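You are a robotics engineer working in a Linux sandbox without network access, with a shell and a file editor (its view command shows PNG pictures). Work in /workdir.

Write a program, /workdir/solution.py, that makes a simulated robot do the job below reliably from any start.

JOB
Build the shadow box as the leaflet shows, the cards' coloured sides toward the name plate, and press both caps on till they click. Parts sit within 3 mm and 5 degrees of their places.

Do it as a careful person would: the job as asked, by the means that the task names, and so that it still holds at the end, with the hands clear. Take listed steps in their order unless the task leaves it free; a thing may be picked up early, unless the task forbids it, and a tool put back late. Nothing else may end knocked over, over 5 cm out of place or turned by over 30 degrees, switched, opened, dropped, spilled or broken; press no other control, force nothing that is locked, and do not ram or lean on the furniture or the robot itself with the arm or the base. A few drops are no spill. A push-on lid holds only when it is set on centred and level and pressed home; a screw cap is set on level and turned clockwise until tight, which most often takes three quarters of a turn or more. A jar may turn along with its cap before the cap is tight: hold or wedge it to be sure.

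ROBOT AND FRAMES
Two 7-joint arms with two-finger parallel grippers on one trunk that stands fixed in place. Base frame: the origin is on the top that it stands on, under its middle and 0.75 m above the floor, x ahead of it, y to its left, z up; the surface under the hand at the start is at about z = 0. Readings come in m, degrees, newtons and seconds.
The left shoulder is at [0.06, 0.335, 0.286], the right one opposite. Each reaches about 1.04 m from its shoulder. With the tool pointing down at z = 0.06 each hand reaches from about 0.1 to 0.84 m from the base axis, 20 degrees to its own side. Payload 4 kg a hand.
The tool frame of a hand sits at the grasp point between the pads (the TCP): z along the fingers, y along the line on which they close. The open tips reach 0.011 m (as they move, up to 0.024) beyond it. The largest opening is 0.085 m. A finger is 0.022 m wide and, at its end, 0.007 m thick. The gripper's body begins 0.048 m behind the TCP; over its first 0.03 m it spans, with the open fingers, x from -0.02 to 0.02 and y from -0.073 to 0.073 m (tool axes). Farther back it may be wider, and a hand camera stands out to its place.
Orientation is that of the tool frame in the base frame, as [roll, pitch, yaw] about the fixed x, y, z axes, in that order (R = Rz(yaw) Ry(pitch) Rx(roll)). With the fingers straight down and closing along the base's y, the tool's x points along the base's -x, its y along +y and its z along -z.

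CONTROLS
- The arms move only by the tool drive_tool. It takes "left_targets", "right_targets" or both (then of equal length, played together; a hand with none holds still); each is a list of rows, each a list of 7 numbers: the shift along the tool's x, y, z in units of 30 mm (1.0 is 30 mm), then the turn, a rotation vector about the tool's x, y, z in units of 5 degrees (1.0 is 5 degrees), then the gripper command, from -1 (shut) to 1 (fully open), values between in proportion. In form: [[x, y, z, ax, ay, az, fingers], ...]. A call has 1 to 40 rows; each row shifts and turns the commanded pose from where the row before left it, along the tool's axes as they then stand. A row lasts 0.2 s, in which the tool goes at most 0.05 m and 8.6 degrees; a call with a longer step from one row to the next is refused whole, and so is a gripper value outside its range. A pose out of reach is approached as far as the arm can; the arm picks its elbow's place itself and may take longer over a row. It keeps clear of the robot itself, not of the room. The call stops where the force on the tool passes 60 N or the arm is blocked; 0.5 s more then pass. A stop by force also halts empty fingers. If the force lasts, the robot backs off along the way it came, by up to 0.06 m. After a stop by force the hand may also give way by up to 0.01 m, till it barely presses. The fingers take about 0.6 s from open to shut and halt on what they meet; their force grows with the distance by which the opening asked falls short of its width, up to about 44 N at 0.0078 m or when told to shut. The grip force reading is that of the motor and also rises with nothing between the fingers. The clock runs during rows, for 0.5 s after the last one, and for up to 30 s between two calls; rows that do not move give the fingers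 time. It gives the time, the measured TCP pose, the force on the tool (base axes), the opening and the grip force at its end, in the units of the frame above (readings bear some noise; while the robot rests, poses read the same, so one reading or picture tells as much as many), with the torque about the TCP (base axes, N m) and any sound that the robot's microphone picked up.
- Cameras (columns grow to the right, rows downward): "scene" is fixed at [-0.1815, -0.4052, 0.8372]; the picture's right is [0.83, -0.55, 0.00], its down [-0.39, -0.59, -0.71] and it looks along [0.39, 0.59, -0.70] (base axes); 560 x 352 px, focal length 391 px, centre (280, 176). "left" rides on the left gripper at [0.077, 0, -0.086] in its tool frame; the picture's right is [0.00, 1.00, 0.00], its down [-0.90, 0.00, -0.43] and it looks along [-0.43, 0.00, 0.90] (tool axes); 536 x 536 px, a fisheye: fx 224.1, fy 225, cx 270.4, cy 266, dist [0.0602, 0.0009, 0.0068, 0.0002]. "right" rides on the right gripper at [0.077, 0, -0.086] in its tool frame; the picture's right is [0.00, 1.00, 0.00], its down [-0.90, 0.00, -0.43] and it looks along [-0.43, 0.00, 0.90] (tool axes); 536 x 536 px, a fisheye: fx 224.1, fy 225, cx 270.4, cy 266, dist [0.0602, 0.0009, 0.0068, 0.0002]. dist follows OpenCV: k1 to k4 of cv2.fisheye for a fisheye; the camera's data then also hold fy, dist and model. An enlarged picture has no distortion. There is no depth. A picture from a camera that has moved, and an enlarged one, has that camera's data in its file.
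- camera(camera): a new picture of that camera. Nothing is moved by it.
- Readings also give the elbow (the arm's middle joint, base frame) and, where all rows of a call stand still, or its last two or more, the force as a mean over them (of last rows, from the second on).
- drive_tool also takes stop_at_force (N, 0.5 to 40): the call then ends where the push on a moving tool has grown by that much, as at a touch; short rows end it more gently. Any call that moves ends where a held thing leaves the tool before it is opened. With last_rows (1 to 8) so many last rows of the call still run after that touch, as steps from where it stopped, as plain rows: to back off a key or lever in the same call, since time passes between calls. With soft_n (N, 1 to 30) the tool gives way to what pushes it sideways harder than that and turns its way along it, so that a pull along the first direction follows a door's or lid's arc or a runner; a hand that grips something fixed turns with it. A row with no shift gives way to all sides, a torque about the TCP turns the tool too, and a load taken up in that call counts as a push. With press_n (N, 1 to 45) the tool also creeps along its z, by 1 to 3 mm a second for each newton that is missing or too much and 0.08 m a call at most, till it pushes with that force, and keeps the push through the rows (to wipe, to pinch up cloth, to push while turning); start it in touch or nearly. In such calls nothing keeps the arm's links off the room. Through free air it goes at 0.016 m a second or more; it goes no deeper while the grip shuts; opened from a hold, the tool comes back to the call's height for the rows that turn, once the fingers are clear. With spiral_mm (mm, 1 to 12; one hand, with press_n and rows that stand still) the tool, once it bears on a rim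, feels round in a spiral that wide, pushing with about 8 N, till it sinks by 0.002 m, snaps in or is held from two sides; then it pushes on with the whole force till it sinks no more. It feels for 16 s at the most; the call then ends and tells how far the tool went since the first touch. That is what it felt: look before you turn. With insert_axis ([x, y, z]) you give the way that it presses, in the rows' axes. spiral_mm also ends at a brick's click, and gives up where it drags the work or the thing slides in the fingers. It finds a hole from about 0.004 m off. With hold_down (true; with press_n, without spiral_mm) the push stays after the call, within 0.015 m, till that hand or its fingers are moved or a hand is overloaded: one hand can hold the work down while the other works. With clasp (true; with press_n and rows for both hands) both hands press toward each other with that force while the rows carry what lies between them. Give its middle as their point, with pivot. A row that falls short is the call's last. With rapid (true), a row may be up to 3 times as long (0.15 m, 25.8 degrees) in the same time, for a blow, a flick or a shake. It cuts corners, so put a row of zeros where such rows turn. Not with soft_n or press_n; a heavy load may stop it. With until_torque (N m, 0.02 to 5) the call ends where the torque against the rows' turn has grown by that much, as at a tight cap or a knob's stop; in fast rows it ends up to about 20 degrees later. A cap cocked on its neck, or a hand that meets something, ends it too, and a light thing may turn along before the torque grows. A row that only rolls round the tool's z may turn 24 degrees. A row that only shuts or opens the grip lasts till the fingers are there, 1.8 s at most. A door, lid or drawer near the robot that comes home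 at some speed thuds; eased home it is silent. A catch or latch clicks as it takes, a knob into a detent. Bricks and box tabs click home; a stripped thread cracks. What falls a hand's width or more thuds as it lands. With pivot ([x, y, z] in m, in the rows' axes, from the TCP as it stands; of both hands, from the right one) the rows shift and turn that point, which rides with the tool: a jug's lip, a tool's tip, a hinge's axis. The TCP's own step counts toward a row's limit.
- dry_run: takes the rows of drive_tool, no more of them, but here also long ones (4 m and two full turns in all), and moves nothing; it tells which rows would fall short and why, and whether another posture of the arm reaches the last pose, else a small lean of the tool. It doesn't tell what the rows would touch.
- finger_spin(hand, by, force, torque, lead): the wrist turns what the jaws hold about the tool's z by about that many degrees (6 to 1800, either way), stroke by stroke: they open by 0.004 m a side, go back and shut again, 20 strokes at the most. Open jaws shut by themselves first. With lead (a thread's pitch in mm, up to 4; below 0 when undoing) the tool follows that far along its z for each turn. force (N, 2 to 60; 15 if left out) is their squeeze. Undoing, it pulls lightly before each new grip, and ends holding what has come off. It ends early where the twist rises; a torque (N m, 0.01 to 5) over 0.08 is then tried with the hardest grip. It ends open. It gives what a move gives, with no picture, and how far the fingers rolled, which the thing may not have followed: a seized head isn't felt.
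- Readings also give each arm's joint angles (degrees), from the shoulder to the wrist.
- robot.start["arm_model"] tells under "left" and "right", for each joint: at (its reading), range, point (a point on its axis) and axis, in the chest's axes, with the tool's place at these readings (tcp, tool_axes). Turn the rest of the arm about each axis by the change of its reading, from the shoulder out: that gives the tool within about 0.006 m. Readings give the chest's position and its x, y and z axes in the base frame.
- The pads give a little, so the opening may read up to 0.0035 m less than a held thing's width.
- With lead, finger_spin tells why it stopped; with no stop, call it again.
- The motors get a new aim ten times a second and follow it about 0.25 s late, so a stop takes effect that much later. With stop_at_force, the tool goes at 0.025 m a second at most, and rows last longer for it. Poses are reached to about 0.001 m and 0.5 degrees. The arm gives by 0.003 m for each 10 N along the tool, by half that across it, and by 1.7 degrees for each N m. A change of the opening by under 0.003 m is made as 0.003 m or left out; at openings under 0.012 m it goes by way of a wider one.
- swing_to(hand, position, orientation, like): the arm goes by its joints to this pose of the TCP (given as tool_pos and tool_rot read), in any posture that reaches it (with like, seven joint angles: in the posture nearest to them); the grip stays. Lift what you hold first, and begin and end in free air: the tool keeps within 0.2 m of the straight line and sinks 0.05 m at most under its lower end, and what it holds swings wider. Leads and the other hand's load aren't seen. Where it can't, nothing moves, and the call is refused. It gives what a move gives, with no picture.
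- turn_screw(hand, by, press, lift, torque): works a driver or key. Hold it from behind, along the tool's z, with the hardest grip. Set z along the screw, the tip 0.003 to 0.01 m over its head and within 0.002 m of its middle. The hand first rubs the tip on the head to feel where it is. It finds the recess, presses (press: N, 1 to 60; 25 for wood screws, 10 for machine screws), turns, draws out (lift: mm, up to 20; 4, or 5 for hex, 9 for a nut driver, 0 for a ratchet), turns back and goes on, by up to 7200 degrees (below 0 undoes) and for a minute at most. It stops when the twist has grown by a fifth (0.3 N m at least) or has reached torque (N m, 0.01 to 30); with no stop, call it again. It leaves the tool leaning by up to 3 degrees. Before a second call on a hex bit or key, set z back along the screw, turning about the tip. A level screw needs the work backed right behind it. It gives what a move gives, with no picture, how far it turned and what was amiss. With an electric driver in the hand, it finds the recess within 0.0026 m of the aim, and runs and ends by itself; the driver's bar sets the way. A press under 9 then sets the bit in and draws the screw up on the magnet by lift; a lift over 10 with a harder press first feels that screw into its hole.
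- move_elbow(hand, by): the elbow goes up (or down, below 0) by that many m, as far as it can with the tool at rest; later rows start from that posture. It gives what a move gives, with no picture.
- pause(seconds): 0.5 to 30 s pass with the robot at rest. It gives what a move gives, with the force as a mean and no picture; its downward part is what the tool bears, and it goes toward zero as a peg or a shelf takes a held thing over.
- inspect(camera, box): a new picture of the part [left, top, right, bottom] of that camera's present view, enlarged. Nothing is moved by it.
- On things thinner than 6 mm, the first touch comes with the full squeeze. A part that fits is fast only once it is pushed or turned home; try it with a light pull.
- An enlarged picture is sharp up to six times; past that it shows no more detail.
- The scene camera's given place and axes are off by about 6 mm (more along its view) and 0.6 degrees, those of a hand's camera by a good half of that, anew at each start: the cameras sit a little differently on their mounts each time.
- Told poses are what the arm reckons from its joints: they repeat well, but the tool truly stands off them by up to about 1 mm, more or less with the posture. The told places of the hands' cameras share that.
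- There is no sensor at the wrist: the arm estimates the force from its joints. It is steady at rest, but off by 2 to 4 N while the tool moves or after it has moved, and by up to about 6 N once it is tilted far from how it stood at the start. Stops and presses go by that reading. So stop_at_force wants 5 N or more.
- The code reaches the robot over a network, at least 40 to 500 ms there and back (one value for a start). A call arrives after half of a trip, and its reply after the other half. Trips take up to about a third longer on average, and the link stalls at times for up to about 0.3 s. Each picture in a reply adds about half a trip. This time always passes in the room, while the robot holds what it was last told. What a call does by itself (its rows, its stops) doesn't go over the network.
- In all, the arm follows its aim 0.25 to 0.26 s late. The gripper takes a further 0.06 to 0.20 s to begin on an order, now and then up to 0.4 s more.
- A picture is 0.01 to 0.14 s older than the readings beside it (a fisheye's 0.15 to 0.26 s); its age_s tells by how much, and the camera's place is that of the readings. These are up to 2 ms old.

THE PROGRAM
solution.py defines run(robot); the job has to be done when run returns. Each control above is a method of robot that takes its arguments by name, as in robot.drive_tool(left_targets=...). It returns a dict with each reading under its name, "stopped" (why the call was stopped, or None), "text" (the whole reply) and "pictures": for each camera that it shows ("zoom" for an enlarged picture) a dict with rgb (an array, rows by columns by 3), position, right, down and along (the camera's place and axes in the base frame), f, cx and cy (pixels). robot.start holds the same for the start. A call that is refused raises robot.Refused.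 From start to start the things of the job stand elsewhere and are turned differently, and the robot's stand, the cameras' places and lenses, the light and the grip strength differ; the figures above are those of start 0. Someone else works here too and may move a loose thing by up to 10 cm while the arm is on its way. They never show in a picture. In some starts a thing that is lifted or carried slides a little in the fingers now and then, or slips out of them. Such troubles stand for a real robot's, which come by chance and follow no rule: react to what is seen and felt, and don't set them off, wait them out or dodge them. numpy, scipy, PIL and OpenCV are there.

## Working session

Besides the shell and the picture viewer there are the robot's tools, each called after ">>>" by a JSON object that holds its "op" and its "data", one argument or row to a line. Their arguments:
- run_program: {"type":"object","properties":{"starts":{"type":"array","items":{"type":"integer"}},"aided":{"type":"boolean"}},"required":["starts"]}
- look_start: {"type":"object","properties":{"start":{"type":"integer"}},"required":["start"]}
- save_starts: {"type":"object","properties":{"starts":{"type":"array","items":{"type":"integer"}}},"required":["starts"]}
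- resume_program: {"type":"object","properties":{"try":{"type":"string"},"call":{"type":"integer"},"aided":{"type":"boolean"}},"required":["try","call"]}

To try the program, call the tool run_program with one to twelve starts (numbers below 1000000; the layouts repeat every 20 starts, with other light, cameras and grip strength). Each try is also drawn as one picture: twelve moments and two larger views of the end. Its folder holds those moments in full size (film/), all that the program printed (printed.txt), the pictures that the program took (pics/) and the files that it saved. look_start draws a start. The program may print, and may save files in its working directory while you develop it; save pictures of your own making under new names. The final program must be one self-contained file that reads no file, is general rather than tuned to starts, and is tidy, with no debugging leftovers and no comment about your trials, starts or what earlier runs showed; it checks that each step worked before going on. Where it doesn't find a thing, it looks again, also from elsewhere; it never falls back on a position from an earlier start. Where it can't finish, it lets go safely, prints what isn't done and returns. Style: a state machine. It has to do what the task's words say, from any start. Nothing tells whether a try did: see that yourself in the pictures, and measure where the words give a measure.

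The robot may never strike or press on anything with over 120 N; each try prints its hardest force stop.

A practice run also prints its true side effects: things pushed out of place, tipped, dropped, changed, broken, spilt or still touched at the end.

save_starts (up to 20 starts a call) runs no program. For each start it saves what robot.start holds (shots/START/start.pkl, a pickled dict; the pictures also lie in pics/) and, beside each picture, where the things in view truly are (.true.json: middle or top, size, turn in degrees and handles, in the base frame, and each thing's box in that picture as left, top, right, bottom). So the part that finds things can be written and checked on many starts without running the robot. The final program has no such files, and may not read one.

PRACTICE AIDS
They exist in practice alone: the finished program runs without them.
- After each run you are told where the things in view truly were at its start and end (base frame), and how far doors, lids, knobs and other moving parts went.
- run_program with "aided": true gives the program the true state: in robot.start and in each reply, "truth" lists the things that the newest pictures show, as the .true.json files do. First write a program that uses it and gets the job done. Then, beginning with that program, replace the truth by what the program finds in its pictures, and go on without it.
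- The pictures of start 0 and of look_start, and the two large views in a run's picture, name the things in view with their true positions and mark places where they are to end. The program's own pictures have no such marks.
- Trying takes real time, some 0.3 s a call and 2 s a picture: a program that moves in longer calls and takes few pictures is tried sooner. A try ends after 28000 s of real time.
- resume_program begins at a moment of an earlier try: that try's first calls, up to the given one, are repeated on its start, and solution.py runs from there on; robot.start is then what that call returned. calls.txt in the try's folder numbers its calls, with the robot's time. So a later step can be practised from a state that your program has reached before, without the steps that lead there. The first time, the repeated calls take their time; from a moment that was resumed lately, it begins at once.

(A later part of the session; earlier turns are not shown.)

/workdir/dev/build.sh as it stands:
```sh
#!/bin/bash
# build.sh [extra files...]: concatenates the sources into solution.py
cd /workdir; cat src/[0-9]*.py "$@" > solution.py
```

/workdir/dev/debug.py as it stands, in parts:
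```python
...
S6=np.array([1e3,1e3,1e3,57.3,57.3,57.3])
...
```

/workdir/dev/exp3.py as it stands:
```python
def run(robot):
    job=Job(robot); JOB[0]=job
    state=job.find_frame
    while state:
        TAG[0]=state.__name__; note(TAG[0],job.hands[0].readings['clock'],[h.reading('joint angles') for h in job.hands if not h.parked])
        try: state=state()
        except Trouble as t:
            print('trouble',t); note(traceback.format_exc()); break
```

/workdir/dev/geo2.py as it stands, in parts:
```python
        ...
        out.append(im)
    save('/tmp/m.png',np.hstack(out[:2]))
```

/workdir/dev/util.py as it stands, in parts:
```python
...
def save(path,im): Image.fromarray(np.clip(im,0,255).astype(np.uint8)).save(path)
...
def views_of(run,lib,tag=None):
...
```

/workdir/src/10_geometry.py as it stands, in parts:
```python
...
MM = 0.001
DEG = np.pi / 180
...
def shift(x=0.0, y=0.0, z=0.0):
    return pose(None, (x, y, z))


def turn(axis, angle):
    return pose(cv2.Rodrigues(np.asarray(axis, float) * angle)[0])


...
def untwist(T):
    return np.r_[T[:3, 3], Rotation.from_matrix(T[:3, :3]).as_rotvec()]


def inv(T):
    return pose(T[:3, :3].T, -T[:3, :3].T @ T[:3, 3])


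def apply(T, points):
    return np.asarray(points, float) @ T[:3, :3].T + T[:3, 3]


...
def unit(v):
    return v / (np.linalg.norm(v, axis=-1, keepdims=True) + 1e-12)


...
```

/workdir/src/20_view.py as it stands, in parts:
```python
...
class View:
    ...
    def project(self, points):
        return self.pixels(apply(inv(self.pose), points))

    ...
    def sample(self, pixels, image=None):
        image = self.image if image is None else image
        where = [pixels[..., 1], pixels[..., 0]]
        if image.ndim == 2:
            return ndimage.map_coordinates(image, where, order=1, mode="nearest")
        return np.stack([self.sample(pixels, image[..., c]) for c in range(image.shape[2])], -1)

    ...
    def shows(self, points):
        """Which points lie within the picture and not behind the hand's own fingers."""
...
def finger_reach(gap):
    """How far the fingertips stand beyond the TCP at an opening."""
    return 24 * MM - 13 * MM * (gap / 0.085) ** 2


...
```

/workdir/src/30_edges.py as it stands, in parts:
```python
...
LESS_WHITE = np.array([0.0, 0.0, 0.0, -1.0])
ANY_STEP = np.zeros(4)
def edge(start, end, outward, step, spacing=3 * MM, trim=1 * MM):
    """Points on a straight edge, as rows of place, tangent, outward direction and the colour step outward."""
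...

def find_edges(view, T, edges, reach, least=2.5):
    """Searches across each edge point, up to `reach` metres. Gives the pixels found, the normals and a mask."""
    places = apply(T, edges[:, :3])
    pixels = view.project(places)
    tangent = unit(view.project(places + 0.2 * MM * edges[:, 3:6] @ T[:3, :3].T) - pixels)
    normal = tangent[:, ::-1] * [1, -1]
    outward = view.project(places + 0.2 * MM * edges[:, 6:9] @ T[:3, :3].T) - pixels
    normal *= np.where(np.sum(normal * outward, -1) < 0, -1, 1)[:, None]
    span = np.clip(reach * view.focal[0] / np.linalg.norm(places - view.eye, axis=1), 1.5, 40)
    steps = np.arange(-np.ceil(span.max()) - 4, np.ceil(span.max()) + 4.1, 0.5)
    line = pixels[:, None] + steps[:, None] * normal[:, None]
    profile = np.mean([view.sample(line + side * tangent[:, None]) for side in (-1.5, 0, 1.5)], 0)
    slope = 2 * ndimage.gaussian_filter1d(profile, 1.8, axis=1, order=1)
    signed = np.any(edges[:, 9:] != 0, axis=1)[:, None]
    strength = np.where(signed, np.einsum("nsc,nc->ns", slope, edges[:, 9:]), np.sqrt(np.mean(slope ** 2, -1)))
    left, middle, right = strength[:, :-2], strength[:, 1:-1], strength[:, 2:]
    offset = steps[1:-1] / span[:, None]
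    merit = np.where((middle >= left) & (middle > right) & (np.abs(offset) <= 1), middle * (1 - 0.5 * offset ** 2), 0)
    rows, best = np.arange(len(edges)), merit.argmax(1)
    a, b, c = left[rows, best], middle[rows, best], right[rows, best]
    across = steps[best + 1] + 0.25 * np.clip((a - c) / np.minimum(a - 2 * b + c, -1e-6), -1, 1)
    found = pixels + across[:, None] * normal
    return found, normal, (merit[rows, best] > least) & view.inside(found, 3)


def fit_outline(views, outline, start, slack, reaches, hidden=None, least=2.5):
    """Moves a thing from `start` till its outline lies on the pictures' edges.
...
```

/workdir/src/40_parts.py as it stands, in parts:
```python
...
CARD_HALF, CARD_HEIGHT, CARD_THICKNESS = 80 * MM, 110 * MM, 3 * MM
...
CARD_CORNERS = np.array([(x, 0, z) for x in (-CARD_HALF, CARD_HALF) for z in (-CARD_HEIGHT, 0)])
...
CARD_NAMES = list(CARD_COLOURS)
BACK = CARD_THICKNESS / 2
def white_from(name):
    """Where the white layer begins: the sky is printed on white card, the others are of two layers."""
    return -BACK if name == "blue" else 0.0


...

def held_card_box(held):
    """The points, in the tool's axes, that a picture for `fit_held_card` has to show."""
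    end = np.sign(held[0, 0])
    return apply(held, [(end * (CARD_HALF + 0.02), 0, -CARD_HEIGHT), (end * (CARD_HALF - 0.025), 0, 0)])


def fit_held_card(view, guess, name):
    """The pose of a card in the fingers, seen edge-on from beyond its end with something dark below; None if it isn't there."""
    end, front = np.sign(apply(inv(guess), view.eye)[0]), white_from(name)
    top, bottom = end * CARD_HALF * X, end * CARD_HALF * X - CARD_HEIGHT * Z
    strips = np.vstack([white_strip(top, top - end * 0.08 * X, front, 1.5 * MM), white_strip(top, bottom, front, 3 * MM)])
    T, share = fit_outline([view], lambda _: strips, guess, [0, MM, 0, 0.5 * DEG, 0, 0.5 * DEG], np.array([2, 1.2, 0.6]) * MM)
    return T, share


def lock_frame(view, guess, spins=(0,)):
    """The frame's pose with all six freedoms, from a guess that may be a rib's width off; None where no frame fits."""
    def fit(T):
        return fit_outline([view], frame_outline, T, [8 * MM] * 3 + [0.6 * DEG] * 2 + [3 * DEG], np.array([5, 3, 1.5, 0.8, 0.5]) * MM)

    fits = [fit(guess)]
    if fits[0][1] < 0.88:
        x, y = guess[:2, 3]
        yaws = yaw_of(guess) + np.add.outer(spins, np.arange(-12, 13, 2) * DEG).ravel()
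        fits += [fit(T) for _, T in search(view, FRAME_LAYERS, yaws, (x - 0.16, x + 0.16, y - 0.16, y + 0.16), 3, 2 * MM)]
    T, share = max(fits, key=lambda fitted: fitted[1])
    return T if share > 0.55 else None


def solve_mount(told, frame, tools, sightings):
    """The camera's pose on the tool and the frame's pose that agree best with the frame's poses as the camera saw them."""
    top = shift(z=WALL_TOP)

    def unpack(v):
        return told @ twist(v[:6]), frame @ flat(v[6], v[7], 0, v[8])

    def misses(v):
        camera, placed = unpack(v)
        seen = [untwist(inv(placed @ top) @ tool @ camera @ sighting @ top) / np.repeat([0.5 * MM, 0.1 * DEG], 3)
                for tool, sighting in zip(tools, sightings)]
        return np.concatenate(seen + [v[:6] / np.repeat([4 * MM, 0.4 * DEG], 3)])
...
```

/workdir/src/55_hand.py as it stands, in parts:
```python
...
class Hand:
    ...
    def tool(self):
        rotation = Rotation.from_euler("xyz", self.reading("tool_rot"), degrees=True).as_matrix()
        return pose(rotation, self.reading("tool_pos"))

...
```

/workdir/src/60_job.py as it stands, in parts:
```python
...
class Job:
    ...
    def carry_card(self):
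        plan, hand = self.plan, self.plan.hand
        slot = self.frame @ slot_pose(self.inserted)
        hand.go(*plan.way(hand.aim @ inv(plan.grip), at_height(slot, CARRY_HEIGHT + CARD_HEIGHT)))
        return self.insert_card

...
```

>>> {"op": "run_program", "data": {
  "starts": [0,1,2,3,4,5]
}}

```text
start 0: the program ran to its end; ended at 337 s after 213 calls; force stops 0; side effects: shadow window is still touched; picture: runs/011_start0/film.png
truly, at the start (base frame, m): shadow box frame middle [0.217, 0.128, 0.071], turned 79.0 degrees; blue sky card middle [0.383, 0.44, 0.063], turned -84.0 degrees; pink ridge card middle [0.239, 0.424, 0.063], turned -84.0 degrees; orange ridge card middle [0.311, 0.432, 0.063], turned -84.0 degrees; red ridge card middle [0.168, 0.416, 0.063], turned -84.0 degrees; purple ridge card middle [0.347, 0.436, 0.063], turned -84.0 degrees; teal ridge card middle [0.204, 0.42, 0.063], turned -84.0 degrees; gold window card middle [0.275, 0.428, 0.063], turned -84.0 degrees; frosted roof middle [0.329, -0.141, 0.028], turned -85.0 degrees; gold pin cap middle [0.235, -0.22, 0.018], turned -64.0 degrees; gold pin cap middle [0.22, -0.181, 0.018], turned -85.0 degrees; shadow box leaflet middle [0.542, 0.144, 0.133], turned -89.0 degrees; roof board middle [0.304, -0.144, 0.008], turned -85.0 degrees; teal t-shirt middle [0.275, 0.681, 0.032], its own corners (two of the hem, then the upper outer ends) [[0.354, 0.685, 0.001], [0.282, 0.677, 0.001], [0.225, 0.779, 0.001], [0.329, 0.604, 0.001]], the middle of its top edge [0.191, 0.704, 0.005], 20% lying open; card stand middle [0.275, 0.428, 0.015], turned -84.0 degrees
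truly, at the end (base frame, m): shadow box frame middle [0.216, 0.127, 0.071], turned 79.0 degrees; blue sky card middle [0.15, 0.14, 0.071], turned 79.0 degrees; pink ridge card middle [0.168, 0.136, 0.071], turned 79.0 degrees; orange ridge card middle [0.187, 0.132, 0.071], turned 79.0 degrees; red ridge card middle [0.205, 0.129, 0.071], turned 79.0 degrees; purple ridge card middle [0.224, 0.125, 0.071], turned 79.0 degrees; teal ridge card middle [0.243, 0.122, 0.071], turned 79.0 degrees; gold window card middle [0.262, 0.118, 0.181], turned 79.0 degrees; frosted roof middle [0.329, -0.141, 0.028], turned -85.0 degrees; gold pin cap middle [0.235, -0.22, 0.018], turned -64.0 degrees; gold pin cap middle [0.22, -0.181, 0.018], turned -85.0 degrees; shadow box leaflet middle [0.542, 0.144, 0.133], turned -89.0 degrees; roof board middle [0.304, -0.144, 0.008], turned -85.0 degrees; card stand middle [0.275, 0.428, 0.015], turned -84.0 degrees
trouble the left hand was stopped: stopped in row 1 (left hand): the force on the tool changed by as much as was asked; the commanded pose now lies on the row's line, as far along as the tool got

start 1: the program ran to its end; ended at 177 s after 92 calls; force stops 0; side effects: shadow pink is still touched; picture: runs/011_start1/film.png
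truly, at the start (base frame, m): shadow box frame middle [0.216, -0.051, 0.071], turned -68.0 degrees; blue sky card middle [0.438, 0.208, 0.063], turned -86.0 degrees; pink ridge card middle [0.295, 0.198, 0.063], turned -86.0 degrees; orange ridge card middle [0.367, 0.203, 0.063], turned -86.0 degrees; red ridge card middle [0.223, 0.193, 0.063], turned -86.0 degrees; purple ridge card middle [0.402, 0.206, 0.063], turned -86.0 degrees; teal ridge card middle [0.259, 0.196, 0.063], turned -86.0 degrees; gold window card middle [0.331, 0.201, 0.063], turned -86.0 degrees; frosted roof middle [0.364, -0.404, 0.025], turned 91.0 degrees; gold pin cap middle [0.36, -0.219, 0.018], turned 12.0 degrees; gold pin cap middle [0.408, -0.236, 0.018], turned 146.0 degrees; shadow box leaflet middle [0.583, -0.115, 0.133], turned -91.0 degrees; roof board middle [0.323, -0.322, 0.008], turned -86.0 degrees; card stand middle [0.331, 0.201, 0.015], turned -86.0 degrees
truly, at the end (base frame, m): shadow box frame middle [0.216, -0.051, 0.071], turned -68.0 degrees; blue sky card middle [0.279, -0.026, 0.071], turned -68.0 degrees; pink ridge card middle [0.263, -0.035, 0.178], turned -69.0 degrees; orange ridge card middle [0.367, 0.203, 0.063], turned -86.0 degrees; red ridge card middle [0.223, 0.193, 0.063], turned -86.0 degrees; purple ridge card middle [0.402, 0.206, 0.063], turned -86.0 degrees; teal ridge card middle [0.259, 0.196, 0.063], turned -86.0 degrees; gold window card middle [0.331, 0.201, 0.063], turned -86.0 degrees; frosted roof middle [0.364, -0.404, 0.025], turned 91.0 degrees; gold pin cap middle [0.36, -0.219, 0.018], turned 12.0 degrees; gold pin cap middle [0.408, -0.236, 0.018], turned 146.0 degrees; shadow box leaflet middle [0.583, -0.115, 0.133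], turned -91.0 degrees; card stand middle [0.331, 0.201, 0.015], turned -86.0 degrees; roof board middle [0.323, -0.322, 0.008], turned -86.0 degrees
trouble the left hand was stopped: stopped in row 1 (left hand): the force on the tool changed by as much as was asked; the commanded pose now lies on the row's line, as far along as the tool got

start 2: the program ran to its end; ended at 152 s after 94 calls; force stops 0; side effects: shadow pink is still touched; picture: runs/011_start2/film.png
truly, at the start (base frame, m): shadow box frame middle [0.217, 0.053, 0.071], turned -104.0 degrees; blue sky card middle [0.381, 0.331, 0.063], turned -80.0 degrees; pink ridge card middle [0.239, 0.306, 0.063], turned -80.0 degrees; orange ridge card middle [0.31, 0.318, 0.063], turned -80.0 degrees; red ridge card middle [0.168, 0.294, 0.063], turned -80.0 degrees; purple ridge card middle [0.346, 0.324, 0.063], turned -80.0 degrees; teal ridge card middle [0.204, 0.3, 0.063], turned -80.0 degrees; gold window card middle [0.275, 0.312, 0.063], turned -80.0 degrees; frosted roof middle [0.311, -0.267, 0.028], turned 69.0 degrees; gold pin cap middle [0.221, -0.117, 0.018], turned -156.0 degrees; gold pin cap middle [0.201, -0.159, 0.018], turned -165.0 degrees; shadow box leaflet middle [0.548, 0.082, 0.133], turned -90.0 degrees; teal t-shirt middle [0.275, 0.581, 0.032], its own corners (two of the hem, then the upper outer ends) [[0.354, 0.585, 0.001], [0.282, 0.577, 0.001], [0.226, 0.679, 0.001], [0.33, 0.504, 0.001]], the middle of its top edge [0.191, 0.604, 0.005], 20% lying open; card stand middle [0.275, 0.312, 0.015], turned -80.0 degrees
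truly, at the end (base frame, m): shadow box frame middle [0.217, 0.053, 0.071], turned -104.0 degrees; blue sky card middle [0.283, 0.037, 0.071], turned -104.0 degrees; pink ridge card middle [0.265, 0.04, 0.173], turned -104.0 degrees; orange ridge card middle [0.31, 0.318, 0.063], turned -80.0 degrees; red ridge card middle [0.168, 0.294, 0.063], turned -80.0 degrees; purple ridge card middle [0.346, 0.324, 0.063], turned -80.0 degrees; teal ridge card middle [0.204, 0.3, 0.063], turned -80.0 degrees; gold window card middle [0.275, 0.312, 0.063], turned -80.0 degrees; frosted roof middle [0.311, -0.267, 0.028], turned 69.0 degrees; gold pin cap middle [0.221, -0.117, 0.018], turned -156.0 degrees; gold pin cap middle [0.201, -0.159, 0.018], turned -165.0 degrees; shadow box leaflet middle [0.548, 0.082, 0.133], turned -90.0 degrees; teal t-shirt middle [0.275, 0.581, 0.032], its own corners (two of the hem, then the upper outer ends) [[0.354, 0.585, 0.001], [0.282, 0.577, 0.001], [0.226, 0.679, 0.001], [0.33, 0.504, 0.001]], the middle of its top edge [0.191, 0.604, 0.005], 20% lying open; roof board middle [0.27, -0.223, 0.008], turned -107.0 degrees; card stand middle [0.275, 0.312, 0.015], turned -80.0 degrees
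trouble the right hand was stopped: stopped in row 2 (right hand): the force on the tool changed by as much as was asked; the commanded pose now lies on the row's line, as far along as the tool got

start 3: the program ran to its end; ended at 398 s after 223 calls; force stops 0; side effects: none; picture: runs/011_start3/film.png
truly, at the start (base frame, m): shadow box frame middle [0.237, 0.045, 0.071], turned -57.0 degrees; blue sky card middle [0.385, 0.318, 0.063], turned -83.0 degrees; pink ridge card middle [0.243, 0.3, 0.063], turned -83.0 degrees; orange ridge card middle [0.314, 0.309, 0.063], turned -83.0 degrees; red ridge card middle [0.171, 0.291, 0.063], turned -83.0 degrees; purple ridge card middle [0.35, 0.314, 0.063], turned -83.0 degrees; teal ridge card middle [0.207, 0.295, 0.063], turned -83.0 degrees; gold window card middle [0.278, 0.304, 0.063], turned -83.0 degrees; frosted roof middle [0.323, -0.273, 0.028], turned 103.0 degrees; gold pin cap middle [0.185, -0.28, 0.018], turned -177.0 degrees; gold pin cap middle [0.183, -0.326, 0.018], turned -135.0 degrees; shadow box leaflet middle [0.531, 0.106, 0.133], turned -89.0 degrees; card stand middle [0.278, 0.304, 0.015], turned -83.0 degrees; teal t-shirt middle [0.275, 0.581, 0.032], its own corners (two of the hem, then the upper outer ends) [[0.354, 0.585, 0.001], [0.282, 0.577, 0.001], [0.226, 0.679, 0.001], [0.33, 0.504, 0.001]], the middle of its top edge [0.191, 0.604, 0.005], 20% lying open; roof board middle [0.264, -0.266, 0.008], turned -90.0 degrees
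truly, at the end (base frame, m): shadow box frame middle [0.238, 0.045, 0.071], turned -57.0 degrees; blue sky card middle [0.294, 0.082, 0.071], turned -57.0 degrees; pink ridge card middle [0.279, 0.072, 0.071], turned -57.0 degrees; orange ridge card middle [0.262, 0.062, 0.071], turned -57.0 degrees; red ridge card middle [0.247, 0.051, 0.071], turned -57.0 degrees; purple ridge card middle [0.231, 0.04, 0.071], turned -57.0 degrees; teal ridge card middle [0.215, 0.03, 0.071], turned -57.0 degrees; gold window card middle [0.199, 0.02, 0.071], turned -57.0 degrees; frosted roof middle [0.323, -0.273, 0.028], turned 103.0 degrees; gold pin cap middle [0.185, -0.28, 0.018], turned -177.0 degrees; gold pin cap middle [0.183, -0.326, 0.018], turned -135.0 degrees; roof board middle [0.264, -0.266, 0.008], turned -90.0 degrees; shadow box leaflet middle [0.531, 0.106, 0.133], turned -89.0 degrees; card stand middle [0.278, 0.304, 0.015], turned -83.0 degrees

start 4: the program ran to its end; ended at 410 s after 224 calls; force stops 0; side effects: none; picture: runs/011_start4/film.png
truly, at the start (base frame, m): shadow box frame middle [0.195, -0.021, 0.071], turned -145.0 degrees; blue sky card middle [0.436, 0.27, 0.063], turned -84.0 degrees; pink ridge card middle [0.293, 0.255, 0.063], turned -84.0 degrees; orange ridge card middle [0.365, 0.263, 0.063], turned -84.0 degrees; red ridge card middle [0.221, 0.248, 0.063], turned -84.0 degrees; purple ridge card middle [0.401, 0.266, 0.063], turned -84.0 degrees; teal ridge card middle [0.257, 0.252, 0.063], turned -84.0 degrees; gold window card middle [0.329, 0.259, 0.063], turned -84.0 degrees; frosted roof middle [0.368, -0.281, 0.028], turned -96.0 degrees; gold pin cap middle [0.26, -0.24, 0.018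], turned -96.0 degrees; gold pin cap middle [0.263, -0.336, 0.018], turned -1.0 degrees; shadow box leaflet middle [0.599, -0.029, 0.133], turned -89.0 degrees; card stand middle [0.329, 0.259, 0.015], turned -84.0 degrees; roof board middle [0.343, -0.279, 0.008], turned -96.0 degrees
truly, at the end (base frame, m): shadow box frame middle [0.195, -0.021, 0.071], turned -145.0 degrees; blue sky card middle [0.234, -0.076, 0.071], turned -145.0 degrees; pink ridge card middle [0.224, -0.061, 0.071], turned -145.0 degrees; orange ridge card middle [0.213, -0.045, 0.071], turned -145.0 degrees; red ridge card middle [0.202, -0.029, 0.071], turned -145.0 degrees; purple ridge card middle [0.191, -0.014, 0.071], turned -145.0 degrees; teal ridge card middle [0.179, 0.002, 0.071], turned -145.0 degrees; gold window card middle [0.169, 0.017, 0.071], turned -145.0 degrees; frosted roof middle [0.368, -0.281, 0.028], turned -96.0 degrees; gold pin cap middle [0.26, -0.24, 0.018], turned -96.0 degrees; gold pin cap middle [0.263, -0.336, 0.018], turned -1.0 degrees; card stand middle [0.329, 0.259, 0.015], turned -84.0 degrees; roof board middle [0.343, -0.279, 0.008], turned -96.0 degrees; shadow box leaflet middle [0.599, -0.029, 0.133], turned -89.0 degrees

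start 5: the program ran to its end; ended at 197 s after 96 calls; force stops 0; side effects: shadow pink is still touched; picture: runs/011_start5/film.png
truly, at the start (base frame, m): shadow box frame middle [0.199, -0.059, 0.071], turned 170.0 degrees; blue sky card middle [0.382, 0.196, 0.063], turned -94.0 degrees; pink ridge card middle [0.238, 0.206, 0.063], turned -94.0 degrees; orange ridge card middle [0.31, 0.201, 0.063], turned -94.0 degrees; red ridge card middle [0.167, 0.211, 0.063], turned -94.0 degrees; purple ridge card middle [0.346, 0.198, 0.063], turned -94.0 degrees; teal ridge card middle [0.202, 0.208, 0.063], turned -94.0 degrees; gold window card middle [0.274, 0.203, 0.063], turned -94.0 degrees; frosted roof middle [0.318, -0.321, 0.028], turned -102.0 degrees; gold pin cap middle [0.217, -0.238, 0.018], turned 178.0 degrees; gold pin cap middle [0.214, -0.332, 0.018], turned -117.0 degrees; shadow box leaflet middle [0.542, -0.045, 0.133], turned -92.0 degrees; roof board middle [0.294, -0.316, 0.008], turned -102.0 degrees; card stand middle [0.274, 0.203, 0.015], turned -94.0 degrees
truly, at the end (base frame, m): shadow box frame middle [0.199, -0.059, 0.071], turned 170.0 degrees; blue sky card middle [0.189, -0.126, 0.071], turned 170.0 degrees; pink ridge card middle [0.191, -0.103, 0.171], turned 170.0 degrees; orange ridge card middle [0.31, 0.201, 0.063], turned -94.0 degrees; red ridge card middle [0.167, 0.211, 0.063], turned -94.0 degrees; purple ridge card middle [0.346, 0.198, 0.063], turned -94.0 degrees; teal ridge card middle [0.202, 0.208, 0.063], turned -94.0 degrees; gold window card middle [0.274, 0.203, 0.063], turned -94.0 degrees; frosted roof middle [0.318, -0.321, 0.028], turned -102.0 degrees; gold pin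 cap middle [0.217, -0.238, 0.018], turned 178.0 degrees; gold pin cap middle [0.214, -0.332, 0.018], turned -117.0 degrees; roof board middle [0.294, -0.316, 0.008], turned -102.0 degrees; shadow box leaflet middle [0.542, -0.045, 0.133], turned -92.0 degrees; teal t-shirt middle [0.275, 0.481, 0.032], its own corners (two of the hem, then the upper outer ends) [[0.354, 0.485, 0.001], [0.282, 0.477, 0.001], [0.226, 0.579, 0.001], [0.33, 0.404, 0.001]], the middle of its top edge [0.191, 0.504, 0.005], 20% lying open; card stand middle [0.274, 0.203, 0.015], turned -94.0 degrees
trouble the right hand was stopped: stopped in row 1 (right hand): the force on the tool changed by as much as was asked; the commanded pose now lies on the row's line, as far along as the tool got
```

```bash
cd /workdir; for s in 0 1 2 3 4 5; do echo "== $s"; grep -E "^(prepick|force)|stopped" runs/011_start$s/log.txt | cut -c1-110 | sed 's/np.float64//g' | head -14; done 2>&1 | grep -v Trouble | head -70
```

```text
== 0
prepick [-0.    0.2   0.    0.    0.   -0.03] 0.8928571428571429 [(0.2), (5.0), 
force [-0.1  0.5 -0.3] [ 0.07  0.09  0.9   0.   -0.    0.05]
prepick [ 0.   -0.43  0.    0.    0.   -0.02] 0.9642857142857143 [(5.0), (0.4), 
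force [-1.1  0.1  0.2] [-0.3  -0.7   0.87 -0.3  -0.2  -0.23]
prepick [-0.   -0.23  0.    0.    0.    0.03] 0.6545454545454545 [(5.0), (5.0), 
force [1.1 0.4 1.2] [-0.52  0.27  0.7  -0.2  -0.    0.27]
prepick [ 0.   -0.32  0.    0.    0.   -0.03] 0.9166666666666666 [(5.0), (3.3), 
force [-1.  -1.1 -0.6] [-0.31  0.1   1.58  0.   -0.1   0.16]
prepick [-0.    0.19  0.    0.    0.   -0.51] 0.45454545454545453 [(5.0), (5.0), np.float6
force [-0.8  0.1 -1.5] [-0.67 -0.41  1.73  0.1   0.2   0.05]
prepick [-0.    0.34  0.    0.    0.   -0.27] 1.0 [(5.0), (5.0), (5.0), np.float
force [-0.7 -0.3  0.1] [ 0.27 -0.05  1.02  0.1   0.1   0.2 ]
prepick [ 0.    0.56  0.    0.    0.   -0.44] 1.0 [(5.0), (5.0), (2.6), np.float
    drive left {'stop_at_force': 10} stopped in row 1 (left hand): the force on the tool changed by as much as
== 1
prepick [-0.    0.65  0.    0.    0.    0.1 ] 0.9672131147540983 [(0.1), (5.0), 
force [-1.2 -1.4  2.9] [-0.24  0.03  1.24 -0.2   0.1   0.41]
prepick [-0.01  0.6   0.    0.    0.   -0.05] 1.0 [(5.0), (0.5), (5.0), np.float
    drive left {'stop_at_force': 10} stopped in row 1 (left hand): the force on the tool changed by as much as
== 2
prepick [ 0.    0.02  0.    0.    0.   -0.02] 0.8813559322033898 [(0.4), (5.0), 
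force [-2.1 -0.7 -1.8] [ 0.14  0.46  1.43 -0.3   0.2   0.22]
prepick [-0.   -0.34  0.    0.    0.   -0.25] 1.0 [(5.0), (0.3), (5.0), np.float
    drive right {'stop_at_force': 10} stopped in row 2 (right hand): the force on the tool changed by as much 
== 3
prepick [-0.   -0.26  0.    0.    0.    0.04] 1.0 [(0.1), (5.0), (5.0), np.float
force [-3.3 -3.5  0.9] [-0.53 -0.02  1.17 -0.2  -0.1   0.01]
prepick [-0.01  0.8   0.    0.    0.   -0.21] 0.9642857142857143 [(5.0), (0.4), 
force [-0.7  1.4  0. ] [-0.46 -0.23  1.04 -0.2   0.1  -0.07]
prepick [ 0.   -0.34  0.    0.    0.    0.03] 1.0 [(5.0), (5.0), (0.1), np.float
force [ 0.2 -2.7 -0.3] [ 0.02 -0.06  0.56 -0.3  -0.1  -0.07]
prepick [-0.    0.52  0.    0.    0.   -0.24] 1.0 [(5.0), (3.2), (3.3), np.float
force [ 0.1 -2.7 -0.9] [-0.1  -0.22  1.03  0.2   0.1   0.24]
prepick [ 0.   -0.27  0.    0.    0.   -0.01] 0.9821428571428571 [(5.0), (5.0), 
force [-0.8 -2.4  0.7] [ 0.02 -0.13  1.3  -0.    0.    0.23]
prepick [-0.    0.24  0.    0.    0.   -0.35] 0.8928571428571429 [(5.0), (5.0), 
force [-0.8 -0.8 -0.4] [-0.2  -0.16  1.44 -0.1   0.1   0.12]
prepick [-0.   -0.56  0.    0.    0.   -0.11] 0.9642857142857143 [(5.0), (5.0), 
force [-0.8 -4.9  0.7] [-0.32 -0.3   1.    0.3  -0.   -0.25]
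== 4
prepick [0.   0.14 0.   0.   0.   0.01] 0.8928571428571429 [(0.3), (5.0), (5.0),
force [ 0.4 -0.4  0.2] [-0.37  0.57  1.   -0.2  -0.    0.04]
prepick [-0.01 -0.12  0.    0.    0.    0.1 ] 1.0 [(5.0), (0.4), (5.0), np.float
force [ 0.8 -0.5  0.5] [-0.16  0.49  1.    0.2   0.    0.07]
prepick [ 0.   -0.09  0.    0.    0.    0.02] 1.0 [(5.0), (5.0), (0.1), np.float
force [0.3 0.4 1.2] [ 0.12 -0.2   0.8   0.   -0.    0.21]
prepick [-0.    0.74  0.    0.    0.    0.13] 1.0 [(5.0), (3.2), (3.1), np.float
force [ 0.1  0.2 -0.7] [-0.2   0.28  1.47  0.1  -0.2  -0.2 ]
prepick [ 0.   -0.25  0.    0.    0.    0.03] 1.0 [(5.0), (5.0), (5.0), np.float
force [ 0.8 -0.1  1.1] [-0.5  -0.03  0.93  0.1  -0.1  -0.04]
prepick [-0.    0.96  0.    0.    0.    0.22] 1.0 [(5.0), (5.0), (5.0), np.float
force [ 0.9  1.1 -0.5] [-0.45  0.33  0.97  0.1   0.1   0.1 ]
prepick [0.   0.23 0.   0.   0.   0.2 ] 0.9464285714285714 [(5.0), (5.0), (2.6),
force [ 1.1 -2.2  0.6] [ 0.05  0.15  1.04  0.   -0.1  -0.02]
== 5
prepick [-0.    0.24  0.    0.    0.    0.05] 0.9814814814814815 [(0.0), (5.0), 
force [-1.1 -0.7  1.3] [ 0.55 -0.5   0.79 -0.    0.3  -0.06]
prepick [ 0.01 -0.15  0.    0.    0.    0.03] 1.0 [(5.0), (0.3), (5.0), np.float
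    drive right {'stop_at_force': 10} stopped in row 1 (right hand): the force on the tool changed by as much 
```

```bash
cd /workdir && cat > dev/t_held.py <<'EOF'
import sys; sys.path.insert(0,'dev'); sys.path.insert(0,'.')
from util import *; from solution import *; import solution
ims=[]
for s in range(6):
  V=views_of(f'runs/011_start{s}',solution,'insert_card')
  for v in V[1::4]:
    j=v.meta['job']; C=v.tool@j['held']; e=np.sign(j['held'][0,0])
    pts=np.array([(e*.08,y,z) for y in (-.0015,.0015) for z in (0,-.11)])
    im=v.image[...,:3].clip(0,255).astype(np.uint8).copy(); P=v.project(apply(C,pts))
    for p,d in zip(P,(1,1,-1,-1)):
        d=np.sign(p[0]-P[:,0].mean()); cv2.line(im,(int(p[0]+4*d),int(round(p[1]))),(int(p[0]+16*d),int(round(p[1]))),(0,255,0),1)
    c=int(P[:,0].mean()); im=im[:,c-57:c+57].copy(); cv2.putText(im,f"{s}.{j['inserted']}",(2,14),0,0.5,(0,255,0)); ims.append(im)
while len(ims)%14: ims.append(ims[0]*0)
save('/tmp/m.png',np.vstack([np.hstack(ims[i:i+14]) for i in range(0,len(ims),14)]))
EOF
python3 dev/t_held.py
```

```text
(no output)
```

View /tmp/m.png

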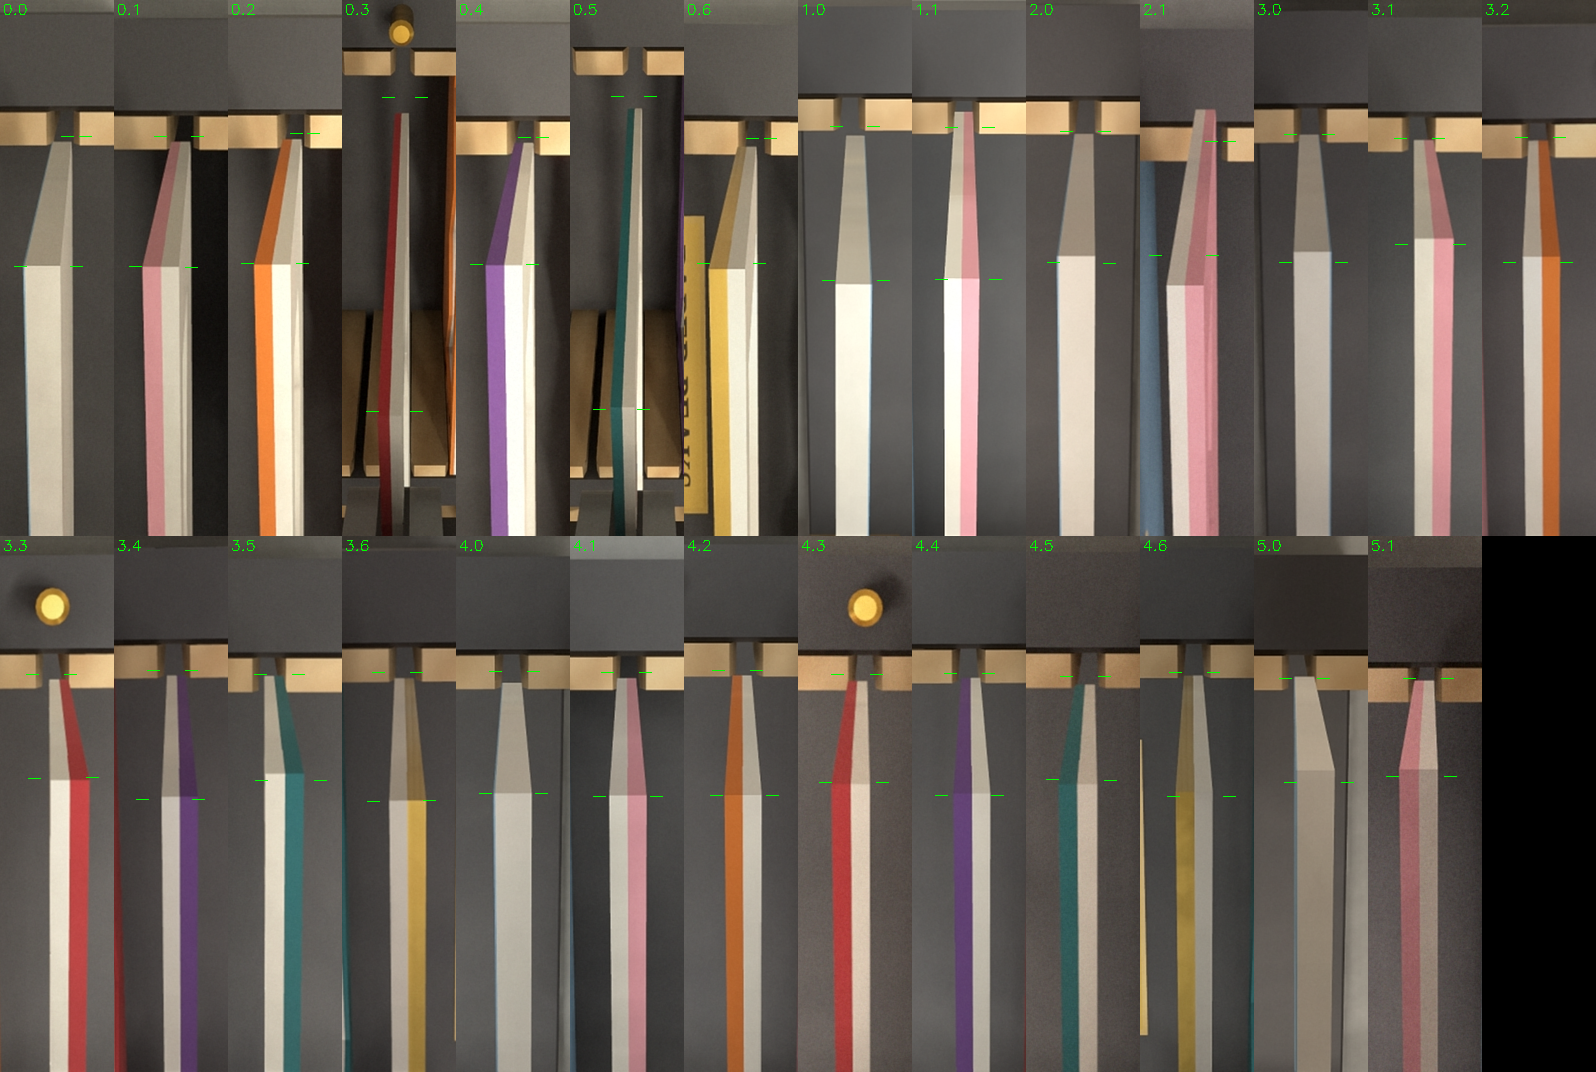

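```bash
cd /workdir && python3 - <<'EOF'
p='src/30_edges.py'; s=open(p).read()
s=s.replace('''def find_edges(''','''def box_outline(low, high, eye, step, spacing, trim=1 * MM):
    """The silhouette of a box, in the form that `edge` gives."""
    bounds, axes, edges = np.array([low, high], float), np.eye(3), []
    for along, (i, j) in itertools.product(range(3), itertools.product((0, 1), repeat=2)):
        a, b = (along + 1) % 3, (along + 2) % 3
        normals = (2 * i - 1) * axes[a], (2 * j - 1) * axes[b]
        start = bounds[0, along] * axes[along] + bounds[i, a] * axes[a] + bounds[j, b] * axes[b]
        facing = [normal @ (eye - start) > 0 for normal in normals]
        length = bounds[1, along] - bounds[0, along]
        if facing[0] != facing[1]:
            edges.append(edge(start, start + length * axes[along], normals[facing.index(False)], step,
                              min(spacing, length / 12), min(trim, length / 4)))
    return np.vstack(edges)


def find_edges(''')
open(p,'w').write(s)
p='src/40_parts.py'; s=open(p).read()
a=s.index('def held_card_box'); b=s.index('def lock_frame')
s=s[:a]+'''def held_card_box(held):
    """The points, in the tool's axes, that a picture for `fit_held_card` has to show."""
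    end = np.sign(held[0, 0])
    return np.vstack([apply(held, (end * (CARD_HALF + 0.025), 0, -CARD_HEIGHT)), (0.014, 0, finger_reach(0))])


def card_outline(eye, front, whole):
    """A card seen nearly edge-on: the borders of its white layer and, if asked, those of the whole card."""
    low, high = np.array([-CARD_HALF, front, -CARD_HEIGHT]), np.array([CARD_HALF, BACK, 0])
    edges = [box_outline(low, high, np.array([eye[0], max(eye[1], BACK / 2), eye[2]]), LESS_WHITE, 2 * MM)]
    if whole:
        outer = box_outline(low - (front + BACK) * Y, high, eye, ANY_STEP, 2 * MM)
        edges.append(outer[outer[:, 1] < front - 0.1 * MM])
        if abs(eye[0]) > CARD_HALF:
            corner = np.copysign(CARD_HALF, eye[0]) * X
            edges.append(edge(corner - BACK * Y, corner + BACK * Y, unit(corner), ANY_STEP, 0.2 * MM, 0.4 * MM))
    return np.vstack(edges)


def fit_held_card(view, guess, name):
    """The pose of a card in the fingers, seen edge-on over the frame's dark floor, and the share of its outline that fits."""
    eye, front = apply(inv(guess), view.eye), white_from(name)
    end = np.sign(eye[0])
    # Follow the card outward from the fingers to where it ends in the picture.
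    slides, ys = np.arange(-70, 40, 0.25) * MM, np.arange(-5, 5.1, 0.25) * MM
    ys = ys + (ys * eye[1] < 0) * ys * abs(eye[1]) / (5 * MM)
    xs, ys = np.meshgrid(end * (CARD_HALF + slides), ys, indexing="ij")
    points = apply(guess, np.dstack([xs, ys, np.full(xs.shape, -CARD_HEIGHT)]))
    white = ndimage.uniform_filter1d(view.sample(view.project(points), view.image[..., 3]), 3, axis=1) + 5
    contrast = np.log(white[:, 4:-4].max(1) / np.minimum(white[:, 0], white[:, -1]))
    slide = slides[np.argmax(np.cumsum((np.minimum(contrast, 0.4) - 0.25) * view.shows(points[:, 20])))]
    # It may have slid along its top edge or swung about the fingertips.
    tips = apply(inv(guess) @ view.tool, (0, 0, 0.017))
    corner = np.array([end * CARD_HALF, 0, -CARD_HEIGHT])
    across = np.cross(Y, corner + end * slide * X - eye)
    swings = [shift(*tips) @ turn(Y, angle) @ shift(*-tips) for angle in np.arange(-25, 25, 0.1) * DEG]
    swing = min(swings, key=lambda S: abs((apply(S, corner) - eye) @ across))
    fits = []
    for start in (guess @ swing, guess @ shift(x=end * slide)):
        slack = [4 * MM, MM, 3 * MM, 0.5 * DEG, 3 * DEG, 0.5 * DEG]
        T, _ = fit_outline([view], lambda e: card_outline(e, front, False), start, slack, np.array([2.5, 1.5, 1]) * MM)
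        fits.append(fit_outline([view], lambda e: card_outline(e, front, True), T, slack, np.array([0.7, 0.5, 0.3, 0.3]) * MM))
    return max(fits, key=lambda fit: fit[1])


'''+s[b:]
open(p,'w').write(s)
EOF
dev/build.sh dev/debug.py dev/exp3.py
cat > dev/t_held.py <<'EOF'
import sys; sys.path.insert(0,'dev'); sys.path.insert(0,'.')
from util import *; from solution import *; import solution
ims=[]
for s in range(6):
  V=views_of(f'runs/011_start{s}',solution,'insert_card')
  for v in V[1::4]:
    j=v.meta['job']; C0=v.tool@j['held']; e=np.sign(j['held'][0,0]); n=CARD_NAMES[j['inserted']]
    t=time.time(); C,sh=fit_held_card(v,C0,n); d=untwist(inv(C0)@C)*S6
    print(s,j['inserted'],v.meta['side'][0],e,d,round(sh,2),'bottom',((apply(inv(C0)@C,CARD_CORNERS[::2])-CARD_CORNERS[::2])*1e3).ravel(),'eye',round(apply(inv(C),v.eye)[1]*1e3,1))
    pts=np.array([(e*.08,y,z) for y in (-.0015,.0015) for z in (0,-.11)])
    im=v.image[...,:3].clip(0,255).astype(np.uint8).copy(); P=v.project(apply(C,pts))
    for p,d in zip(P,(1,1,-1,-1)):
        d=np.sign(p[0]-P[:,0].mean()); cv2.line(im,(int(p[0]+4*d),int(round(p[1]))),(int(p[0]+16*d),int(round(p[1]))),(0,255,0),1)
    c=int(P[:,0].mean()); im=im[:,c-57:c+57].copy(); cv2.putText(im,f"{s}.{j['inserted']}",(2,14),0,0.5,(0,255,0)); ims.append(im)
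while len(ims)%14: ims.append(ims[0]*0)
save('/tmp/m.png',np.vstack([np.hstack(ims[i:i+14]) for i in range(0,len(ims),14)]))
EOF
python3 dev/t_held.py
```

```text
0 0 l -1.0 [-0.3  -0.39  1.98 -0.17 -0.49  0.16] 0.91 bottom [ 0.63 -0.96  1.3   0.63 -0.5   2.66] eye 3.5
0 1 l -1.0 [-1.18 -1.31  0.86  1.15 -1.04  0.36] 0.44 bottom [ 0.83  0.41 -0.55  0.8   1.39  2.36] eye 6.5
0 2 l -1.0 [-0.24  0.3   2.52 -0.13 -0.52  0.4 ] 0.97 bottom [ 0.76 -0.52  1.81  0.75  0.61  3.25] eye 3.4
0 3 l -1.0 [ 0.85 -0.98 -2.28  0.08  1.47 -0.18] 0.84 bottom [-1.95 -0.57 -0.19 -2.   -1.06 -4.3 ] eye 3.3
0 4 l -1.0 [-0.11  0.35  1.58  0.02 -0.41  0.31] 0.94 bottom [ 0.69 -0.03  1.01  0.69  0.82  2.16] eye 3.4
0 5 l -1.0 [-0.49 -0.47 -0.07  0.14  0.12 -0.33] 0.9 bottom [-0.71  0.26  0.1  -0.72 -0.67 -0.23] eye 3.3
0 6 l -1.0 [ 0.09  0.32  2.62 -0.28 -0.51  0.48] 0.95 bottom [ 1.09 -0.9   1.91  1.07  0.45  3.35] eye 3.4
1 0 l 1.0 [ 1.04  0.45  3.94 -0.15  1.13 -0.16] 0.92 bottom [-1.11  0.38  5.54 -1.15 -0.06  2.39] eye -0.2
1 1 l 1.0 [ 0.59 -0.45 -0.99  0.3  -2.09 -0.3 ] 0.37 bottom [ 4.66  0.54 -3.83  4.55 -0.31  2.  ] eye 1.3
2 0 l -1.0 [-1.65 -0.19  4.06  0.03 -0.89  0.16] 0.92 bottom [ 0.06 -0.36  2.83  0.04  0.09  5.31] eye 1.0
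2 1 r 1.0 [-1.11 -0.43  1.22  0.45 -3.38  0.14] 0.94 bottom [ 5.51  0.27 -3.3   5.23  0.61  6.14] eye -3.2
3 0 l 1.0 [ 2.14  0.47  3.76 -0.06  0.96 -0.22] 0.92 bottom [0.3  0.68 5.12 0.27 0.06 2.43] eye 0.3
3 1 r 1.0 [ 1.38 -1.18  0.05  0.59 -1.02 -0.39] 0.46 bottom [ 3.36  0.5  -1.35  3.33 -0.59  1.5 ] eye 4.3
3 2 l 1.0 [ 0.46 -0.58 -1.34  0.43 -0.94  0.22] 0.84 bottom [ 2.28 -0.06 -2.64  2.25  0.55 -0.01] eye 0.5
3 3 r 1.0 [11.48  0.05  0.31 -0.32 -0.22 -0.42] 0.51 bottom [11.91  0.01  0.   11.9  -1.16  0.63] eye 1.7
3 4 l 1.0 [ 0.61 -0.6   2.89  0.05  0.61 -0.09] 0.97 bottom [-0.55 -0.37  3.75 -0.56 -0.63  2.04] eye 0.4
3 5 r 1.0 [ 0.47  0.4  -1.87  0.32 -1.06  0.11] 0.78 bottom [ 2.53  0.86 -3.33  2.5   1.17 -0.36] eye 1.7
3 6 l 1.0 [ 0.67 -0.07  4.09 -0.32  0.67 -0.24] 1.0 bottom [-0.62 -0.35  5.03 -0.63 -1.03  3.16] eye 0.4
4 0 l -1.0 [-1.03  0.05  3.57 -0.19 -1.37  0.09] 0.92 bottom [ 1.61 -0.45  1.7   1.57 -0.19  5.51] eye -0.1
4 1 l 1.0 [ 0.16 -0.27 -2.26 -0.03 -1.69  0.23] 0.69 bottom [ 3.44 -0.64 -4.57  3.37 -0.    0.15] eye 0.1
4 2 l -1.0 [-0.54 -0.14  3.47  0.43 -0.56  0.04] 1.0 bottom [0.55 0.62 2.69 0.54 0.74 4.27] eye -0.0
4 3 r -1.0 [-13.18  -0.6    0.6    0.26  -0.82  -0.45] 0.64 bottom [-11.59   0.52  -0.53 -11.61  -0.74   1.76] eye 0.8
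4 4 l -1.0 [-0.61  0.33  3.11 -0.01 -0.55  0.12] 1.0 bottom [0.46 0.14 2.35 0.45 0.48 3.89] eye -0.1
4 5 r -1.0 [ 0.08 -0.07  2.35  0.08 -0.54  0.17] 0.98 bottom [ 1.12 -0.15  1.6   1.11  0.33  3.11] eye 1.1
4 6 l -1.0 [-0.9  -0.54  3.59  0.22 -0.62  0.11] 0.97 bottom [ 0.28 -0.27  2.74  0.28  0.03  4.46] eye -0.1
5 0 l -1.0 [-1.5  -0.1   4.67  0.1  -0.49  0.23] 1.0 bottom [-0.56 -0.22  4.   -0.57  0.42  5.35] eye -1.7
5 1 r -1.0 [ 0.43 -0.42 -2.44 -0.27  3.67 -0.1 ] 0.52 bottom [-6.46 -0.79  2.91 -6.78 -1.1  -7.33] eye 0.9
```

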